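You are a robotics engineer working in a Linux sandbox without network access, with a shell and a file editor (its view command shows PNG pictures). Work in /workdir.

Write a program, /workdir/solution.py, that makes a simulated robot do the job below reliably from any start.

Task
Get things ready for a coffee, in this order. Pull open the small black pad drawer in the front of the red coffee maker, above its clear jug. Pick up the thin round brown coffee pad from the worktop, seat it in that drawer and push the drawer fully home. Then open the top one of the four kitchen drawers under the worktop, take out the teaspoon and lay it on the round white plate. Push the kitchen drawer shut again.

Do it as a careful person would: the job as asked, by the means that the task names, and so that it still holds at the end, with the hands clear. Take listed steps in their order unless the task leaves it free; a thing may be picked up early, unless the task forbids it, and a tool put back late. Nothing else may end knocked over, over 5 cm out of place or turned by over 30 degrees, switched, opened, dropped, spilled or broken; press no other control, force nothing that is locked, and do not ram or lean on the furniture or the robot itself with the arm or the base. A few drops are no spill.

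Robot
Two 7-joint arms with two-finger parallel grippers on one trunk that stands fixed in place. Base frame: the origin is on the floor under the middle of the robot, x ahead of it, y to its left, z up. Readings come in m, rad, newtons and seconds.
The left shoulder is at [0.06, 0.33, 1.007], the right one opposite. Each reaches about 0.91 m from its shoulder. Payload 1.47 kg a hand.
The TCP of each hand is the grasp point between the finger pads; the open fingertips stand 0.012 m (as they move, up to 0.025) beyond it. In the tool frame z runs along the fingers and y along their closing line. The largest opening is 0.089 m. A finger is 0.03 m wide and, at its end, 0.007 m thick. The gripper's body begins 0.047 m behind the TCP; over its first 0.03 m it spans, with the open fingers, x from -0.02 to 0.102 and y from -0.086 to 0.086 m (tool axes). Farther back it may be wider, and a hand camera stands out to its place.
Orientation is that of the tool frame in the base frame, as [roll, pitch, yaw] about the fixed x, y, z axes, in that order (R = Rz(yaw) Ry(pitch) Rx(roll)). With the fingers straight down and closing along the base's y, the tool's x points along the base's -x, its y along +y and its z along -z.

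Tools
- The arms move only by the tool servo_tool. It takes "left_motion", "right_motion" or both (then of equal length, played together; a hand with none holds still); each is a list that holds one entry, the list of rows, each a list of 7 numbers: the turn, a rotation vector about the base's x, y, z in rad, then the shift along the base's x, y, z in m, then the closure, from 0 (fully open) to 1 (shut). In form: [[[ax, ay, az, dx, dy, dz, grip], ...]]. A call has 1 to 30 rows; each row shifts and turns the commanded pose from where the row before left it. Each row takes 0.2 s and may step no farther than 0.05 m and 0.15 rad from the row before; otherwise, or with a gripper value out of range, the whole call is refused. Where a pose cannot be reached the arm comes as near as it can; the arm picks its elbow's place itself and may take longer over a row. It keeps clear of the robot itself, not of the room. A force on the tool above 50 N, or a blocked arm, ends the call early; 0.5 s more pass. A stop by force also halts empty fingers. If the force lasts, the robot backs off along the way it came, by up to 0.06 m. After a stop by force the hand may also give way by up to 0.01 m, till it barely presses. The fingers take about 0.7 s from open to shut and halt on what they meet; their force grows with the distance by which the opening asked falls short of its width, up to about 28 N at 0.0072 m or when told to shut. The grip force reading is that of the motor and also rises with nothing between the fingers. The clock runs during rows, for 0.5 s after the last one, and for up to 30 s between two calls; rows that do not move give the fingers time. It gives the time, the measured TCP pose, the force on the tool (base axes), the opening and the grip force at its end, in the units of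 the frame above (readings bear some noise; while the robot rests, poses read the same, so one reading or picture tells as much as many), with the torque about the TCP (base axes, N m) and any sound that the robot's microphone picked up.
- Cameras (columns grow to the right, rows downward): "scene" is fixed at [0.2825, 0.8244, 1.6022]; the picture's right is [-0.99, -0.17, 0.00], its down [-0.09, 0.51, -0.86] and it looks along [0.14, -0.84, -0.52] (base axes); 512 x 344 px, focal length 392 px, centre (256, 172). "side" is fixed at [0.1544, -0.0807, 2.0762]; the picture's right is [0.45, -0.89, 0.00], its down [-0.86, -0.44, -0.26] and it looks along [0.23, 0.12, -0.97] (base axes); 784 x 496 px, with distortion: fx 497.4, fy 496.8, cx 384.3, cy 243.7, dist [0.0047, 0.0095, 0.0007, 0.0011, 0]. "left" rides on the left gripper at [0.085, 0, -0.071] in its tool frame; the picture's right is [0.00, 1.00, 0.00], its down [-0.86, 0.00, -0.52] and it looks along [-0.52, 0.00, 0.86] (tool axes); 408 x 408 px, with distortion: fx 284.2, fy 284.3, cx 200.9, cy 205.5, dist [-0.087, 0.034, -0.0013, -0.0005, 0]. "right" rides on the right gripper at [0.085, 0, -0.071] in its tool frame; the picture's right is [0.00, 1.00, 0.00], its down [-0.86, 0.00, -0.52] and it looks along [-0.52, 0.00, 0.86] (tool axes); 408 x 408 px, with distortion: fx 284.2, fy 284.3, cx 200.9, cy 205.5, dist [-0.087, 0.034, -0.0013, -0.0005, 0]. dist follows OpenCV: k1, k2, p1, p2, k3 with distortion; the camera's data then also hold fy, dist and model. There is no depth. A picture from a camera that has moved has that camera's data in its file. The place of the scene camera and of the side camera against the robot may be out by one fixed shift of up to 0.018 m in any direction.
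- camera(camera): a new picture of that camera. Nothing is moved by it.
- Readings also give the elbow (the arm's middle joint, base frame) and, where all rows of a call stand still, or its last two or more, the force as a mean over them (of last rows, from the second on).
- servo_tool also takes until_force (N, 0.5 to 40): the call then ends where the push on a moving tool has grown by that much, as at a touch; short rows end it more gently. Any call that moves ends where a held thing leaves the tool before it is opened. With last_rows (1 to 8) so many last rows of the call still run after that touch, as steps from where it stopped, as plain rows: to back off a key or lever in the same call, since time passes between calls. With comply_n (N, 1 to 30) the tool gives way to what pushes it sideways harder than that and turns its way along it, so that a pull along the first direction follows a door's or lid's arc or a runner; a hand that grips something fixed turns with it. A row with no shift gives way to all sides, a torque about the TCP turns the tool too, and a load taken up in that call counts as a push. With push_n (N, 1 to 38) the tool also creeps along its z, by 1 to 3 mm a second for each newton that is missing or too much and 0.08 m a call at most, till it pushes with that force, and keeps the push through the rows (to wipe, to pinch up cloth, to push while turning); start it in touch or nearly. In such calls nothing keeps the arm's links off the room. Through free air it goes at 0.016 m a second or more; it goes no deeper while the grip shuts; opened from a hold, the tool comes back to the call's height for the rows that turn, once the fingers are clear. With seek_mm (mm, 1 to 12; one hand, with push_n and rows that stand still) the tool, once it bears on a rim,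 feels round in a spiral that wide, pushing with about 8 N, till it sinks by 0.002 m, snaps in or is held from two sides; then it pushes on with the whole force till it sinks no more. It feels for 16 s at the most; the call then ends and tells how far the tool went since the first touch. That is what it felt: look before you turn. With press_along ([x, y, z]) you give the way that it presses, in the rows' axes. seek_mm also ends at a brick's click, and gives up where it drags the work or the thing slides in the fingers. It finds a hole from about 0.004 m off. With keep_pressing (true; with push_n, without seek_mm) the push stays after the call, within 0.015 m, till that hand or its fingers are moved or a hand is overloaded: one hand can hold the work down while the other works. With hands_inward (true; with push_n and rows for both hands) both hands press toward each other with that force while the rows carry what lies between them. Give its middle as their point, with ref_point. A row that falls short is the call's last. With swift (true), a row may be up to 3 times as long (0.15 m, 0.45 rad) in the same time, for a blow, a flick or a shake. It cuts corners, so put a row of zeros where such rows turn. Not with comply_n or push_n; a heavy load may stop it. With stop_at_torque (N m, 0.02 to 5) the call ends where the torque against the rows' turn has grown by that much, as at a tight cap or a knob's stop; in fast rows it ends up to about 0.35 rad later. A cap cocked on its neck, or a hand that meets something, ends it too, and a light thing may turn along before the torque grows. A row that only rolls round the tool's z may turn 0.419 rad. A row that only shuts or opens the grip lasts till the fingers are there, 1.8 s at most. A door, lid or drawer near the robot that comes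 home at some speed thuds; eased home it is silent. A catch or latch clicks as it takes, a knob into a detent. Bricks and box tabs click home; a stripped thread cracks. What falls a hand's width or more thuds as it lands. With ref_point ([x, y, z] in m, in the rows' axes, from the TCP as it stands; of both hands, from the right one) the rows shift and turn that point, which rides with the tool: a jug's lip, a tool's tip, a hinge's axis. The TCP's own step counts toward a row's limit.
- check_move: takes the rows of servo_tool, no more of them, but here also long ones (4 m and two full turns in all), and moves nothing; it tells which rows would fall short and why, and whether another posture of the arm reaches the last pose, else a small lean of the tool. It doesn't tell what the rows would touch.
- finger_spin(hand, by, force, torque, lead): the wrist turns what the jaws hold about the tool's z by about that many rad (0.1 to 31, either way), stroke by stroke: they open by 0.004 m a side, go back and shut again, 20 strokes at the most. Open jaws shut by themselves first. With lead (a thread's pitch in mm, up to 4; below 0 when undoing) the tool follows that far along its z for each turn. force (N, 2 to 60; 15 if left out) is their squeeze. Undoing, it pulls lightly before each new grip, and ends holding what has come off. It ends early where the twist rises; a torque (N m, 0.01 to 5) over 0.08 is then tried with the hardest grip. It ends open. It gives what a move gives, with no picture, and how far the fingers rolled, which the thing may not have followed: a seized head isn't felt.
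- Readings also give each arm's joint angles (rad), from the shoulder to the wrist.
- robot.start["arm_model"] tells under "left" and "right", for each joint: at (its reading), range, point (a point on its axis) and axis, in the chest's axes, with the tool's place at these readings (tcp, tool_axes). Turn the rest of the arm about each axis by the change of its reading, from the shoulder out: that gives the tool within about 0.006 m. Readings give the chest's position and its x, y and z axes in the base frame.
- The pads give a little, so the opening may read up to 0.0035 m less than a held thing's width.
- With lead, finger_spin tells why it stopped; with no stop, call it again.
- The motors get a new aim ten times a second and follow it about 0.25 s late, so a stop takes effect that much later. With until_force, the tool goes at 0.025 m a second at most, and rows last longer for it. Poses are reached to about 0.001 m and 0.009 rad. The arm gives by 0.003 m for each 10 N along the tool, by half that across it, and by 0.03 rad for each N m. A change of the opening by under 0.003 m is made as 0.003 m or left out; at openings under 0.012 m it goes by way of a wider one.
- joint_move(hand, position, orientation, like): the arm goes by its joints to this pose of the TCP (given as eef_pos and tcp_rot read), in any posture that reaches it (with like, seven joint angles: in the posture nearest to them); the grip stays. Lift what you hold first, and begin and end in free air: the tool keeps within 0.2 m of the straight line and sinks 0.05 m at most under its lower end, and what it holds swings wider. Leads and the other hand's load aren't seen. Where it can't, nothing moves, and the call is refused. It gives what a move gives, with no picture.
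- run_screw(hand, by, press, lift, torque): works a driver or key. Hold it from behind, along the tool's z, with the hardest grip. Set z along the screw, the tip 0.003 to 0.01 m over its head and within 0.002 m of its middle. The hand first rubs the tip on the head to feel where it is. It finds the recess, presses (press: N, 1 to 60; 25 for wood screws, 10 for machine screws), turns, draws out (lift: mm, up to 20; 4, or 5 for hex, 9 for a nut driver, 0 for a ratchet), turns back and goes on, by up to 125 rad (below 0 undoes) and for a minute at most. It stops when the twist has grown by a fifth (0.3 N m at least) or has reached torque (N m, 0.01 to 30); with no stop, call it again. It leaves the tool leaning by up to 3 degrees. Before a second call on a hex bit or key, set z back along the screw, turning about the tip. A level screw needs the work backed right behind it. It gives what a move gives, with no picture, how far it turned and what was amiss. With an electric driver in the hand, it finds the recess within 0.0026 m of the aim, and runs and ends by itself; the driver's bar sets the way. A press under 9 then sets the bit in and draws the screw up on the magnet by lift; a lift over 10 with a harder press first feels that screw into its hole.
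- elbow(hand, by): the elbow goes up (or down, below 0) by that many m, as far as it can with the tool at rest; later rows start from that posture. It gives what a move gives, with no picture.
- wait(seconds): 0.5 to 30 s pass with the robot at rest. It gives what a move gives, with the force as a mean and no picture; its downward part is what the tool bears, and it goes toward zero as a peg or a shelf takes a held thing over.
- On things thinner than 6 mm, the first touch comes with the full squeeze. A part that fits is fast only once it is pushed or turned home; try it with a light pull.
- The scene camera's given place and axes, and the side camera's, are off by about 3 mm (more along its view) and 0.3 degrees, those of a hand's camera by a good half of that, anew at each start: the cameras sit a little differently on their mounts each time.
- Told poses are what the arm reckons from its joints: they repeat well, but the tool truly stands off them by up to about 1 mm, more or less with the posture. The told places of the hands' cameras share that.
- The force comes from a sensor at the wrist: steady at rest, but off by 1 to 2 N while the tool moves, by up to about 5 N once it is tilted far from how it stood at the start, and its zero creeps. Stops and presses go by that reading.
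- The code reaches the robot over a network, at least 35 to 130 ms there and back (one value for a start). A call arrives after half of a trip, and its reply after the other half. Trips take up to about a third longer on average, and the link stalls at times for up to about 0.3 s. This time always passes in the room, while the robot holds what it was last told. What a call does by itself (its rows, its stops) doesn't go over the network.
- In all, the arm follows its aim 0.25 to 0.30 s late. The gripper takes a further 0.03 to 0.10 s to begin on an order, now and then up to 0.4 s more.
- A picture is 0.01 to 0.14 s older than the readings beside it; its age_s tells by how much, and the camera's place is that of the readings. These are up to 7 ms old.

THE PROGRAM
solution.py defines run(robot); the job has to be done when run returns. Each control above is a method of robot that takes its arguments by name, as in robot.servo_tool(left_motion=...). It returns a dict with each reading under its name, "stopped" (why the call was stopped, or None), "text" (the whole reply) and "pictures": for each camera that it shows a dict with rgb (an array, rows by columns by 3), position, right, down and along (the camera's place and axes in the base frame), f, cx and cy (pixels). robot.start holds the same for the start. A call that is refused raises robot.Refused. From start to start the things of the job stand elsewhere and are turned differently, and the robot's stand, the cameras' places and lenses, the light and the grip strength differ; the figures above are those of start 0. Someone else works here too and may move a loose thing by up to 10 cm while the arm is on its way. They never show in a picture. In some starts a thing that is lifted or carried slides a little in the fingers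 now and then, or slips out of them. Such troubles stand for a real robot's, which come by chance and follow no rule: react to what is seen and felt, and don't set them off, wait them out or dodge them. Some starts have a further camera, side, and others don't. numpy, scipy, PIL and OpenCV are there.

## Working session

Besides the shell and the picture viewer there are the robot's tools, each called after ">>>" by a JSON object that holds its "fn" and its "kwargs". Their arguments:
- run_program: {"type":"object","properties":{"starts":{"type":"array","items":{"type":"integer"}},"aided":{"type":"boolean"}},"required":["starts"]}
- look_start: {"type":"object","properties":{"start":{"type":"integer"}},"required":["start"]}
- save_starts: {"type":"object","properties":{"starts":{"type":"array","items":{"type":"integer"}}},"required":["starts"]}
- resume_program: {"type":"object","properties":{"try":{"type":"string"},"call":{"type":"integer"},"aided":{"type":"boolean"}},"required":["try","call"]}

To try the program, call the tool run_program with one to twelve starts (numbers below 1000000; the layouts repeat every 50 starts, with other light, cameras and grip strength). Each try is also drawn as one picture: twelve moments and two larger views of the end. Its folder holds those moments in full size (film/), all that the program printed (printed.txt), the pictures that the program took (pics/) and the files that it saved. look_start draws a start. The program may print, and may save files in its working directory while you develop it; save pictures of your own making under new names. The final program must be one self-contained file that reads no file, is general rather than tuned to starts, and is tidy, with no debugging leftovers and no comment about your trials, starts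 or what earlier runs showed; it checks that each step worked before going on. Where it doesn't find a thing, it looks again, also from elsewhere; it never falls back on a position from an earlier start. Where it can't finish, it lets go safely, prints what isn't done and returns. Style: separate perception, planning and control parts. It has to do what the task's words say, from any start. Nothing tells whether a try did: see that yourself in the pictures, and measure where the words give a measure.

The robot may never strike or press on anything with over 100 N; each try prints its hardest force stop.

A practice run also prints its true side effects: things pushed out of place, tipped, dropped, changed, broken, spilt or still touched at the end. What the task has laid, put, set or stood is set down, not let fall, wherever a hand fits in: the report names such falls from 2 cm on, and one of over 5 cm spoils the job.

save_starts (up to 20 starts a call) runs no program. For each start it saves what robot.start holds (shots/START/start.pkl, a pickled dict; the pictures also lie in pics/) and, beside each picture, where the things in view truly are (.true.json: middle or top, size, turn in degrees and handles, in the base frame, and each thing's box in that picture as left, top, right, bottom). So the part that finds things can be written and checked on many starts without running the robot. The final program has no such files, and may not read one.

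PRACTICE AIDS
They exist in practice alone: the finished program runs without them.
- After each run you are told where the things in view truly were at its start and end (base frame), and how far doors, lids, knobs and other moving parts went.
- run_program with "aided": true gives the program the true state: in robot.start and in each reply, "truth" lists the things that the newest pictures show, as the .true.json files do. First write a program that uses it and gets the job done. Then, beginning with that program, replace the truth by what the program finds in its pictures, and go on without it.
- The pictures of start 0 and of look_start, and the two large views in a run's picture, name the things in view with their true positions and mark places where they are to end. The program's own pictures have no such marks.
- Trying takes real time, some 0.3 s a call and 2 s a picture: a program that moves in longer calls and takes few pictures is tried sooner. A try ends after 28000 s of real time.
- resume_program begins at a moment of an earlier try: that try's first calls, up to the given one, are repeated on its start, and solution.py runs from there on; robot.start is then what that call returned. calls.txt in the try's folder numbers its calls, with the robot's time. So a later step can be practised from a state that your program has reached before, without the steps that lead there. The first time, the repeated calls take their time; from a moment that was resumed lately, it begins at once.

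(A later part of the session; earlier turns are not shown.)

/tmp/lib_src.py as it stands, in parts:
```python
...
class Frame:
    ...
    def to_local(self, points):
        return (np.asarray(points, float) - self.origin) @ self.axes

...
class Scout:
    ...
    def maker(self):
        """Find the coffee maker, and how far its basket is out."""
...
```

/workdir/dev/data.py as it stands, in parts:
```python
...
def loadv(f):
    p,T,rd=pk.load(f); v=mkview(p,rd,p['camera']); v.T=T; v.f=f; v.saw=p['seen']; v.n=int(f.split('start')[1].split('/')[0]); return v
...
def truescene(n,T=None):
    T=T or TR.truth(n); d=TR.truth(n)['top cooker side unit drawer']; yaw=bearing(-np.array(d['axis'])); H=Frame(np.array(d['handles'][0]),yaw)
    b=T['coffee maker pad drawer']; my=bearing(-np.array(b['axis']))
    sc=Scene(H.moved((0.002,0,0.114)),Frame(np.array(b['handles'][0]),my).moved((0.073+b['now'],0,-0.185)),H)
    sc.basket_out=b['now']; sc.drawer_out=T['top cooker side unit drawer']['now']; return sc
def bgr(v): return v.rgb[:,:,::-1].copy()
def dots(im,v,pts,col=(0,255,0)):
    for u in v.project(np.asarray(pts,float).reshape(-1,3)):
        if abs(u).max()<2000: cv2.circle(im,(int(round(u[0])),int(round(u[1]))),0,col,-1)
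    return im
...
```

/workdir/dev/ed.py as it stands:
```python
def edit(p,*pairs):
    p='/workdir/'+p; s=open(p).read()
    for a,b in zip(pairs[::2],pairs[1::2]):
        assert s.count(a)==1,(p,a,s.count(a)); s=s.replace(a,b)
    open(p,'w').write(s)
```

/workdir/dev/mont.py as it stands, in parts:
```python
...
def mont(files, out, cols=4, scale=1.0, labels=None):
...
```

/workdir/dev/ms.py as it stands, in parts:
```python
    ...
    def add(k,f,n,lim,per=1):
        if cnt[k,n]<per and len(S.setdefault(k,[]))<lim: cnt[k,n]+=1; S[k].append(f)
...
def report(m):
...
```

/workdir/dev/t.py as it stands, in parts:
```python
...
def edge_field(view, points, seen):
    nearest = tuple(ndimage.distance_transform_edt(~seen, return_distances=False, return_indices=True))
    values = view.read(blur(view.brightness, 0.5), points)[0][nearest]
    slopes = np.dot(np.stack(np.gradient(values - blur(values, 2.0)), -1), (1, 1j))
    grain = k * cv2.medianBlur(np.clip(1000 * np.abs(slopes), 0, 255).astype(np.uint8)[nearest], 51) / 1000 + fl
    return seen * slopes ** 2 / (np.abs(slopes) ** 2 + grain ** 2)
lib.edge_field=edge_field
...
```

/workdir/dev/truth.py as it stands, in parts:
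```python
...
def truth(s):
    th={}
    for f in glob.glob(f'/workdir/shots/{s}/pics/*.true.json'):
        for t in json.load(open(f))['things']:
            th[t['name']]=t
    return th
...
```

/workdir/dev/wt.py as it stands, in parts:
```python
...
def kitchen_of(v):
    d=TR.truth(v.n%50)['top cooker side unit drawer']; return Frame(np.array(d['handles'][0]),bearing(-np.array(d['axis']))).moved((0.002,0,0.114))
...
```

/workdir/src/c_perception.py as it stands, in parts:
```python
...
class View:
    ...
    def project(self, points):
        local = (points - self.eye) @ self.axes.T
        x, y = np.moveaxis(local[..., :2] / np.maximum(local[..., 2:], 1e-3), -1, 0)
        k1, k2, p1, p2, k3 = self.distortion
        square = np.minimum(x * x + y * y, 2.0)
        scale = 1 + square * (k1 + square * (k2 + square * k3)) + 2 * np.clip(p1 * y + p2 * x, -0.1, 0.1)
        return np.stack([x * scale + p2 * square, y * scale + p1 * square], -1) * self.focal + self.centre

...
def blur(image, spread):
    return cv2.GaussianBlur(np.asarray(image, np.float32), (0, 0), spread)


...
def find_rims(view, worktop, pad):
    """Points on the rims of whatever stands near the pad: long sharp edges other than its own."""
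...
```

```bash
cd /workdir && cat dev/lib.py dev/wt.py dev/m2.py dev/mont.py | head -120; cat dev/fake.py dev/truth.py dev/resume.py
```

```text
import sys,types,glob
sys.path.insert(0,'/workdir/dev')
_src=''.join(open(f).read() for f in sorted(glob.glob('/workdir/src/[abc]_*'))+['/workdir/src/d_planning.py','/workdir/src/d_scene.py','/workdir/src/d_spoon.py']+sorted(glob.glob('/workdir/src/[e-z]_*')))
open('/tmp/lib_src.py','w').write(_src)
exec(compile(_src,'/tmp/lib_src.py','exec'))
from data import *
import pickle,os
def kitchen_of(v):
    d=TR.truth(v.n%50)['top cooker side unit drawer']; return Frame(np.array(d['handles'][0]),bearing(-np.array(d['axis']))).moved((0.002,0,0.114))
def cases():
    pos,neg=[],[]
    for f in sorted(glob.glob('/workdir/runs/03[1-9]*/*.pkl')+glob.glob('/workdir/runs/04*/*.pkl')):
        if not any(k in f for k in('_plate.','_spoonnear','_pad.','_spoononworktop')): continue
        v=loadv(f)
        if v.cam not in HANDS: continue
        K=kitchen_of(v); c=v.on_level(np.array([[204,204]]),0.91)[0]
        if K.to_local(c)[0]<0.02: continue
        t=v.T.get('teaspoon'); P=np.array(v.T['plate 2h']['top'])
        if t and 'teaspoon' in v.saw and t['centre'][2]>0.9:
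            if np.linalg.norm(np.array(t['centre'])-P)>0.08: pos.append(f)
        elif '_pad.' not in f or v.n%3==0: neg.append(f)
    return pos,neg
if __name__=='__main__':
    pos,neg=cases(); pickle.dump((pos,neg),open('/tmp/wt.pkl','wb')); print(len(pos),len(neg))
    ims=[]
    for f in pos[::max(1,len(pos)//8)][:8]:
        v=loadv(f); K=kitchen_of(v); t=v.T['teaspoon']; F=Frame(np.array(t['centre'])*(1,1,0)+(0,0,0.917),rad(t['yaw']))
        pts=grid(F,np.arange(-0.1,0.1,0.0006),np.arange(-0.05,0.05,0.0006)); ims.append(v.read(v.rgb.astype(np.float32),pts)[0][...,::-1].astype(np.uint8))
    mont(ims,'/workdir/view/a.png',8,1.0,labels=[' ']*8)
from wt import *
def match2(view, support, spans, screens):
    step, reach = 0.0012, 82
    points = grid(support.moved((0, 0, 0.007)), *(np.arange(low, high, step) for low, high in spans))
    seen = ndimage.binary_erosion(in_sight(view, points, screens), iterations=2)
    if seen.sum() < 400: return None
    nearest = tuple(ndimage.distance_transform_edt(~seen, return_distances=False, return_indices=True))
    values = view.read(blur(view.brightness, 0.5), points)[0][nearest]
    slopes = np.dot(np.stack(np.gradient(values - blur(values, 2.5)), -1), (1, 1j))
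    grain = 2.5 * np.median(np.abs(slopes[seen])) + FL
    edges = seen * slopes ** 2 / (np.abs(slopes) ** 2 + grain ** 2)
    sharp = np.abs(edges) - np.median(np.abs(edges[seen])) * seen
    best = None
    for heading in rad(np.arange(0, 360, 4)):
        x, y = np.tensordot(turn("z", -heading)[:2, :2], step * np.mgrid[-reach:reach + 1, -reach:reach + 1], 1)
        beyond = np.maximum(np.abs(y) - np.interp(x, SPOON[:, 0], SPOON[:, 1]), np.abs(x) - SPOON[-1, 0])
        lengthwise = -(edges * np.exp(-2j * heading)).real
        handle = mean_under(lengthwise, (beyond < 0.0015) & (x < 0.022))
        left, right = (mean_under(sharp, (beyond < 0.0015) & (x > 0.026) & (side * y > 0.004)) for side in (1, -1))
        beside = mean_under(sharp, (beyond > 0.005) & (beyond < 0.012))
        onward = np.maximum(*(mean_under(lengthwise, (np.abs(y) < 0.004) & (np.abs(x - end) < 0.01)) for end in (-0.087, 0.087)))
        scores = 0.3 * handle + 0.15 * (left + right) + 0.8 * np.min([handle, left, right], axis=0) - 0.7 * beside - 0.4 * np.maximum(onward, 0)
        if best is None or scores.max() > best[0]:
            best = scores.max(), Frame(points[np.unravel_index(scores.argmax(), scores.shape)] - 0.007 * UP, support.heading + heading)
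    return best
FL=0.012
def masked(v):
    w=copy(v); w.open=v.open.copy(); Pl=Frame(np.array(v.T['plate 2h']['top'])*(1,1,0)+(0,0,0.91),0)
    w.paint(w.open,Pl.to_base(PLATE_BODY*(1.02,1.02,1)),0)
    M=truescene(v.n%50).maker
    for part in (MAKER_BASE,MAKER_JUG,MAKER_HEAD): w.paint(w.open,M.to_base(block(np.subtract(part[0],0.005),np.add(part[1],0.005),0)),0)
    return w
def run(f,m=match2):
    v=loadv(f); K=kitchen_of(v); c=K.to_local(v.on_level(np.array([[204,180]]),0.91)[0]); S=K.moved((0,c[1],0))
    return v,S,m(masked(v),S,[(0.004,0.25),(-0.2,0.2)],[])
def err(v,r):
    t=v.T['teaspoon']; T=Frame(np.array(t['centre']),rad(t['yaw']))
    return (round(float(r[0]),2),*np.round(1000*T.to_local(r[1].origin))[:2].astype(int).tolist(),round(np.degrees(wrapped(r[1].heading-T.heading))))
if __name__=='__main__':
    pos,neg=pickle.load(open('/tmp/wt.pkl','rb')); t0=time.time()
    for f in pos[::2]:
        v,S,r=run(f); print(err(v,r),end=' ')
    print(time.time()-t0)
    print(np.sort(np.round([(run(f)[2] or [0])[0] for f in neg[::2]],2)))
import sys, cv2, numpy as np
def mont(files, out, cols=4, scale=1.0, labels=None):
    ims=[cv2.imread(f) if isinstance(f,str) else f for f in files]
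    ims=[cv2.resize(i,None,fx=scale,fy=scale,interpolation=cv2.INTER_CUBIC if scale>1 else cv2.INTER_AREA) for i in ims]
    h=max(i.shape[0] for i in ims); w=max(i.shape[1] for i in ims)
    rows=(len(ims)+cols-1)//cols
    M=np.zeros((rows*h,cols*w,3),np.uint8)
    for k,i in enumerate(ims):
        r,c=divmod(k,cols)
        M[r*h:r*h+i.shape[0],c*w:c*w+i.shape[1]]=i
        lab=labels[k] if labels else (files[k][-28:] if isinstance(files[k],str) else str(k))
        cv2.putText(M,lab,(c*w+3,r*h+14),cv2.FONT_HERSHEY_SIMPLEX,0.45,(0,255,255),1)
    cv2.imwrite(out,M)
if __name__=='__main__':
    mont(sys.argv[4:],sys.argv[1],int(sys.argv[2]),float(sys.argv[3]))
"""Kinematic stand-in for the robot, to try plans offline."""
import sys; sys.path.insert(0,'/workdir/dev')
import truth as TR, numpy as np
from scipy.spatial.transform import Rotation
class Fake:
    class Refused(Exception): pass
    def __init__(s,n,ns):
        s.start=TR.start(n); s.start['truth']=list(TR.truth(n).values()); s.ns=ns
        s.ch={h:ns['Chain'](s.start,h) for h in ('left','right')}; s.rd=dict(s.start); s.rd['stopped']=None
    def set(s,h,q):
        t=s.ch[h].forward(q)[0]; s.rd=dict(s.rd); s.rd[h+'_joint angles']=list(q); s.rd[h+'_eef_pos']=[round(float(x),4) for x in t.position]
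        s.rd[h+'_tcp_rot']=list(Rotation.from_matrix(t.axes).as_euler('xyz')); return s.rd
    def joint_move(s,hand,position,orientation,like): return s.set(hand,np.array(like))
    def check_move(s,**kw): return dict(text='ok')
    def camera(s,camera): return dict(pictures={camera:{}},truth=[])
    def servo_tool(s,**kw):
        for h in s.ch:
            if h+'_motion' in kw:
                q=np.array(s.rd[h+'_joint angles']); t=s.ch[h].forward(q)[0]; p,R=t
                for row in kw[h+'_motion'][0]:
                    p=p+row[3:6]; R=Rotation.from_rotvec(row[:3]).as_matrix()@R
                    q=s.ch[h].solve(s.ns['Pose'](p[None],R[None]),q[None],4)[0][0]
                s.set(h,q); s.rd[h+'_width']=0.089*(1-row[6])
        return s.rd
if __name__=='__main__':
    import time,types
    m=types.ModuleType('sol'); sys.modules['sol']=m; ns=m.__dict__; exec(open('/workdir/solution.py').read(),ns)
    for n in map(int,sys.argv[1:]):
        print('=== start',n); t=time.time()
        try: ns['run'](Fake(n,ns))
        except ns['Trouble'] as e: print('TROUBLE',e)
        print('TIME',round(time.time()-t,1))
import pickle, json, glob
import numpy as np
def truth(s):
    th={}
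    for f in glob.glob(f'/workdir/shots/{s}/pics/*.true.json'):
        for t in json.load(open(f))['things']:
            th[t['name']]=t
    return th
def start(s):
    return pickle.load(open(f'/workdir/shots/{s}/start.pkl','rb'))
def frame(th):
    d=th['top cooker side unit drawer']
    v=np.array(d['centre'][:2])-np.array(d['handles'][0][:2])
    a=-np.array(d['axis'][:2]); yaw=np.arctan2(a[1],a[0])
    return np.array(d['handles'][0][:2]),yaw
if __name__=='__main__':
  for s in range(40):
    th=truth(s); d=start(s)
    o,yaw=frame(th)
    R=np.array([[np.cos(yaw),np.sin(yaw)],[-np.sin(yaw),np.cos(yaw)]])
    f=lambda p:np.round(R@(np.array(p[:2])-o),3)
    print(s,'yaw',round(np.degrees(yaw)),'H',o,'robot',f([0,0]),'cm',f(th['coffee maker pad drawer']['handles'][0]),th['coffee maker pad drawer']['axis'][:2],'pad',f(th['coffee pad']['centre']),'plate',f(th['plate 2h']['top']) if 'plate 2h' in th else None,'dish',f(th['coffee pad dish']['centre']) if 'coffee pad dish' in th else None,'side' in d['pictures'], d['pictures']['left']['f'], d['pictures']['left']['rgb'].shape[:2], d['chest position'][2])
def resumed(robot):
    """A Job at the moment of resuming, with the true scene."""
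    import os; sys.path.insert(0,'/workdir/dev'); import truth as TR
    n=int(os.getcwd().split('start')[1].split('_')[0]); now=dict(robot.start); st=TR.start(n); T0[0]=time.process_time()
    TRUTH.clear(); TRUTH.update(TR.truth(n)); d=TRUTH['top cooker side unit drawer']; yaw=bearing(-np.array(d['axis'])); H=Frame(np.array(d['handles'][0]),yaw)
    robot.start=st; job=Job(robot); job.arms.readings=now; sc=job.scene
    job.arms.closure={h:float(np.clip(1-job.arms.width(h)/FULL_OPENING,0,1)) for h in HANDS}
    sc.kitchen=H.moved((0.002,0,0.114)); sc.handle=H; sc.maker=Frame(np.array(TRUTH['coffee maker pad drawer']['handles'][0]),yaw).moved((0.073,0,-0.185))
    for c in ('scene',)+HANDS: job.arms.view(c)
    sc.drawer_out=TRUTH['top cooker side unit drawer']['now']; sc.basket_out=TRUTH['coffee maker pad drawer']['now']
    return job
```

```bash
cd /workdir/dev && python3 - <<'E'
from ed import edit
edit('src/c_perception.py','''    slopes = np.dot(np.stack(np.gradient(values - blur(values, 2.5)), -1), (1, 1j))
    grain = 2.5 * np.median(np.abs(slopes[seen])) + 0.012
''','''    slopes = np.dot(np.stack(np.gradient(values - blur(values, 2.0)), -1), (1, 1j))
    grain = 0.025 + 0.002 * cv2.medianBlur(np.clip(1000 * np.abs(slopes), 0, 255).astype(np.uint8)[nearest], 51)
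''')
E
cat > m3.py <<'E'
from wt import *
if __name__=='__main__':
    fs=sorted(glob.glob('/workdir/runs/0[23][0-9]*/08_pad.pkl')); seenn=set(); ims=[]
    fs=[f for f in fs if not (f.split('start')[1] in seenn or seenn.add(f.split('start')[1]))]
    for f in fs[:25]+sorted(glob.glob('/workdir/runs/033_start13/*_pad.pkl'))[1:4]:
        v=loadv(f); K=kitchen_of(v); pad=np.array(v.T['coffee pad']['centre'])*(1,1,0)+(0,0,0.91)
        im=dots(bgr(v),v,find_rims(v,K,pad)); u=v.project(pad).astype(int); im=cv2.copyMakeBorder(im,120,120,120,120,0)
        ims.append(im[u[1]+20:u[1]+220,u[0]:u[0]+240])
    mont(ims,'/workdir/view/a.png',7,0.8,labels=[' ']*99)
E
python3 m3.py; python3 -c "
from ms import *
report(match_spoon)"
```

```text
   dark+ .32 .47 .48 .48 .62 .65 .68 .71 .79
   drawer+ .35 .41 .49 .52 .55 .56 .62 .65 .67 .78
   drawer- .07 .08 .09 .09 .09 .09 .11 .12 .12 .13 .13 .14 .16 .16
   part+ .08X .13x .17x .19x .31 .32 .32 .33 .39x .42 .53 .61 .64 .66
   plate+ .44 .66 .66 .67 .69 .70 .72 .72 .73 .73
   plate- .06 .06 .06 .07 .08 .09 .09 .09 .10 .10
   work+ .14 .17 .18 .19 .20 .22 .39 .40
   work- .05 .05 .06 .06 .06 .06 .07 .07 .07 .08 .09 .10 .13 .19
```

View /workdir/view/a.png

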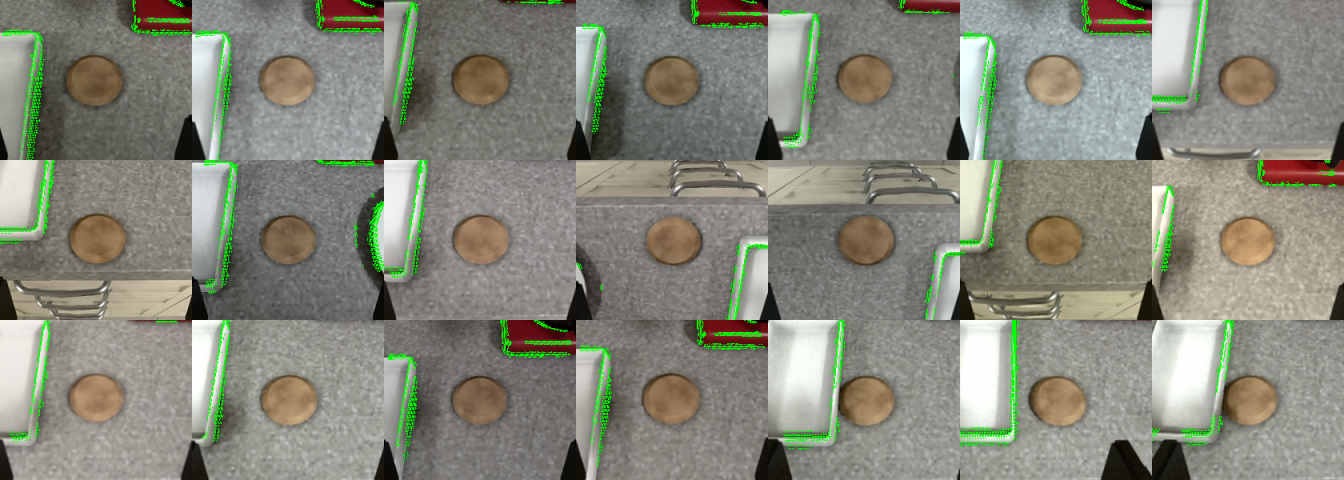

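```bash
cd /workdir/dev && python3 - <<'E'
from data import *
T=TR.truth(13)
for k,v in T.items(): print(k,{a:b for a,b in v.items() if a in('centre','top','size','yaw')})
import collections
names=collections.Counter(k for n in range(40) for k in TR.truth(n)); print(names)
for n in range(0,40,3):
    sc=truescene(n); T=TR.truth(n); f=lambda k: np.round(1000*sc.maker.to_local(T[k].get('centre') or T[k]['top'])[:2]).astype(int).tolist() if k in T else None
    print(n,'maker',np.round(sc.kitchen.to_local(sc.maker.origin)[:2],3),round(np.degrees(sc.maker.heading-sc.kitchen.heading)),'pad',f('coffee pad'),'dish',f('coffee pad dish'),'plate',f('plate 2h'))
E
cat /workdir/runs/033_start13/log.txt | grep -v view | head -60 | cut -c1-170
```

```text
coffee maker pad drawer {'centre': [0.814, -0.05, 1.09]}
coffee pad {'centre': [0.623, 0.066, 0.915], 'size': [0.066, 0.066, 0.011], 'yaw': -124.0}
coffee basket {'top': [0.825, -0.05, 1.083], 'size': [0.084, 0.084], 'yaw': -90.0}
top cooker side unit drawer {'centre': [0.775, 0.143, 0.778]}
plate 2h {'top': [0.65, -0.22, 0.915], 'size': [0.096, 0.096], 'yaw': 0.0}
Counter({'coffee maker pad drawer': 40, 'coffee pad': 40, 'top cooker side unit drawer': 40, 'plate 2h': 40, 'coffee basket': 37, 'plate': 13, 'coffee pad dish': 10, 'coffee maker switch': 4, 'coffee maker tank': 4, 'tongs': 4, 'egg boiler switch': 3, 'egg boiler lid': 3, 'egg boiler': 2, 'coffee jug': 1, 'coffee maker': 1})
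0 maker [ 0.295 -0.193] 0 pad [-232, 102] dish None plate [-198, -126]
3 maker [ 0.295 -0.193] 0 pad [-193, 112] dish None plate [-219, -124]
6 maker [ 0.295 -0.193] 0 pad [-176, 136] dish None plate [-205, -88]
9 maker [ 0.295 -0.193] 0 pad [-221, 140] dish None plate [-175, -170]
12 maker [ 0.295 -0.193] 0 pad [-198, 132] dish None plate [-208, -243]
15 maker [ 0.295 -0.193] 0 pad [-139, 117] dish None plate [-202, -158]
18 maker [ 0.295 -0.193] 0 pad [-221, 129] dish [-175, 250] plate [-201, -233]
21 maker [ 0.295 -0.193] 0 pad [-153, 117] dish [-175, 250] plate [-224, -149]
24 maker [ 0.295 -0.193] 0 pad [-206, 123] dish None plate [-219, -193]
27 maker [ 0.295 -0.193] 0 pad [-251, 119] dish None plate [-199, -94]
30 maker [ 0.295 -0.193] 0 pad [-189, 116] dish None plate [-175, -170]
33 maker [ 0.295 -0.193] 0 pad [-232, 132] dish None plate [-220, -233]
36 maker [ 0.295 -0.193] 0 pad [-195, 114] dish None plate [-175, -170]
39 maker [ 0.295 -0.193] 0 pad [-232, 134] dish [-175, 250] plate [-218, -38]
STEP pull open the pad drawer 1 t 0.0
  MAKER err [-1, -1, 1] 0.2 out 0 true 0 pad None truepad [-202, 116, -168] 0
     set_width r t 29.6 p [675, -52, 1137] F [-0.6, 2.2, -0.6] w 0.0619 
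     slide r t 33.8 p [736, -51, 1102] F [-0.7, 2.1, -0.9] w 0.0619 
     set_width r t 35.5 p [736, -50, 1102] F [-1.5, 3.2, -0.9] w 0.04 
     clamp r t 36.5 p [736, -50, 1102] F [-1.3, 1.5, -0.8] w 0.04 
     slide r t 40.5 p [625, -51, 1102] F [1.7, 2.1, -0.8] w 0.04 
     set_width r t 41.4 p [624, -51, 1102] F [-0.6, 2.0, -0.7] w 0.0624 
     set_width r t 44.8 p [610, -52, 1185] F [-0.7, 2.5, -1.0] w 0.0888 
  MAKER err [-1, 0, 1] 0.2 out 112 true 111 pad None truepad [-91, 117, -168] 0
CHECK True
STEP seat the coffee pad in its drawer 1 t 45.6
  PAD err [1, -1, -7] at [94, 39, 0]
     set_width r t 53.9 p [623, 65, 979] F [-0.2, 1.2, -0.5] w 0.082 
  PLAN right pad 0.61
  PADAHEAD err [0, -2, -7]
     feel r t 58.7 p [622, 65, 931] F [-0.5, 1.6, 0.1] w 0.082 FELT
     set_width r t 61.5 p [622, 65, 935] F [-0.5, 1.2, -0.7] w 0.066 
     seat_pad r t 62.7 p [623, 64, 979] F [-0.5, 1.2, -1.0] w 0.066 
  INJECT ('pad', 1.8)
     seat_pad r t 64.9 p [622, 109, 1127] F [-0.5, 1.2, -1.0] w 0.066 
     set_width r t 66.0 p [622, 108, 1128] F [-0.4, 1.4, -0.6] w 0.0775 
     set_width r t 67.4 p [622, 108, 1128] F [-0.4, 1.3, -0.7] w 0.0 
     set_width r t 68.8 p [622, 108, 1128] F [-0.5, 1.4, -0.5] w 0.0816 
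     set_width r t 74.5 p [610, -52, 1184] F [-0.6, 2.2, -0.7] w 0.0888 
  MAKER err [-1, 0, 1] 0.2 out 111 true 111 pad None truepad [-93, 168, -168] 0
CHECK False
STEP seat the coffee pad in its drawer 2 t 75.2
  PAD err [0, -1, -7] at [91, 90, 0]
     set_width r t 83.4 p [621, 116, 979] F [-0.4, 1.4, -0.5] w 0.0816 
  PLAN right pad 1.72
  PADAHEAD err [-1, -1, -7]
     feel r t 88.0 p [620, 116, 934] F [0.0, 1.4, 0.8] w 0.082 FELT
     set_width r t 90.3 p [618, 121, 949] F [-0.2, 1.3, -0.7] w 0.012 stopped in row 1 (right hand): the force on the tool passed its limit at 50 N (the readings are from
     feel r t 91.5 p [618, 120, 948] F [-0.6, 1.2, 0.1] w 0.0032 FELT
     set_width r t 92.8 p [618, 120, 949] F [-0.5, 1.6, -0.2] w 0.0816 
     set_width r t 100.0 p [610, -52, 1184] F [-0.6, 2.3, -1.0] w 0.0883 
  MAKER err [-1, 0, 1] 0.2 out 111 true 111 pad None truepad [-93, 118, -168] 0
CHECK False
STEP seat the coffee pad in its drawer 3 t 100.8
  PAD err [0, -1, -7] at [91, 41, 0]
     set_width r t 112.5 p [620, 66, 979] F [-0.6, 1.2, -0.3] w 0.0816 
  PLAN right pad 0.61
  PADAHEAD err [-2, -2, -7]
     feel r t 116.6 p [620, 66, 942] F [-0.4, 1.1, 0.9] w 0.0816 FELT
     set_width r t 118.9 p [619, 65, 949] F [-0.3, 0.0, 3.2] w 0.0 
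     set_width r t 120.3 p [619, 65, 947] F [-0.6, 1.4, -0.6] w 0.0816 
     set_width r t 128.4 p [610, -52, 1185] F [-1.0, 2.1, -0.9] w 0.0888 
  MAKER err [-1, 0, 1] 0.2 out 111 true 111 pad None truepad [-93, 144, -168] 0
CHECK False
STEP seat the coffee pad in its drawer 4 t 129.2
  PAD err [1, -1, -7] at [91, 67, 0]
     set_width r t 141.2 p [621, 91, 979] F [0.5, 0.7, 0.3] w 0.0816 
  PLAN right pad 1.05
  PADAHEAD err [1, -3, -7]
     feel r t 145.2 p [622, 90, 945] F [0.6, 0.9, -0.3] w 0.0816 FELT
     set_width r t 147.6 p [622, 90, 950] F [0.4, 0.8, -0.2] w 0.0 
     set_width r t 149.0 p [622, 90, 950] F [0.5, 0.6, 0.0] w 0.082 
     set_width r t 157.3 p [610, -53, 1185] F [-0.8, 2.4, -0.4] w 0.0888 
  MAKER err [-1, 0, 1] 0.2 out 111 true 111 pad None truepad [-93, 144, -168] 0
```

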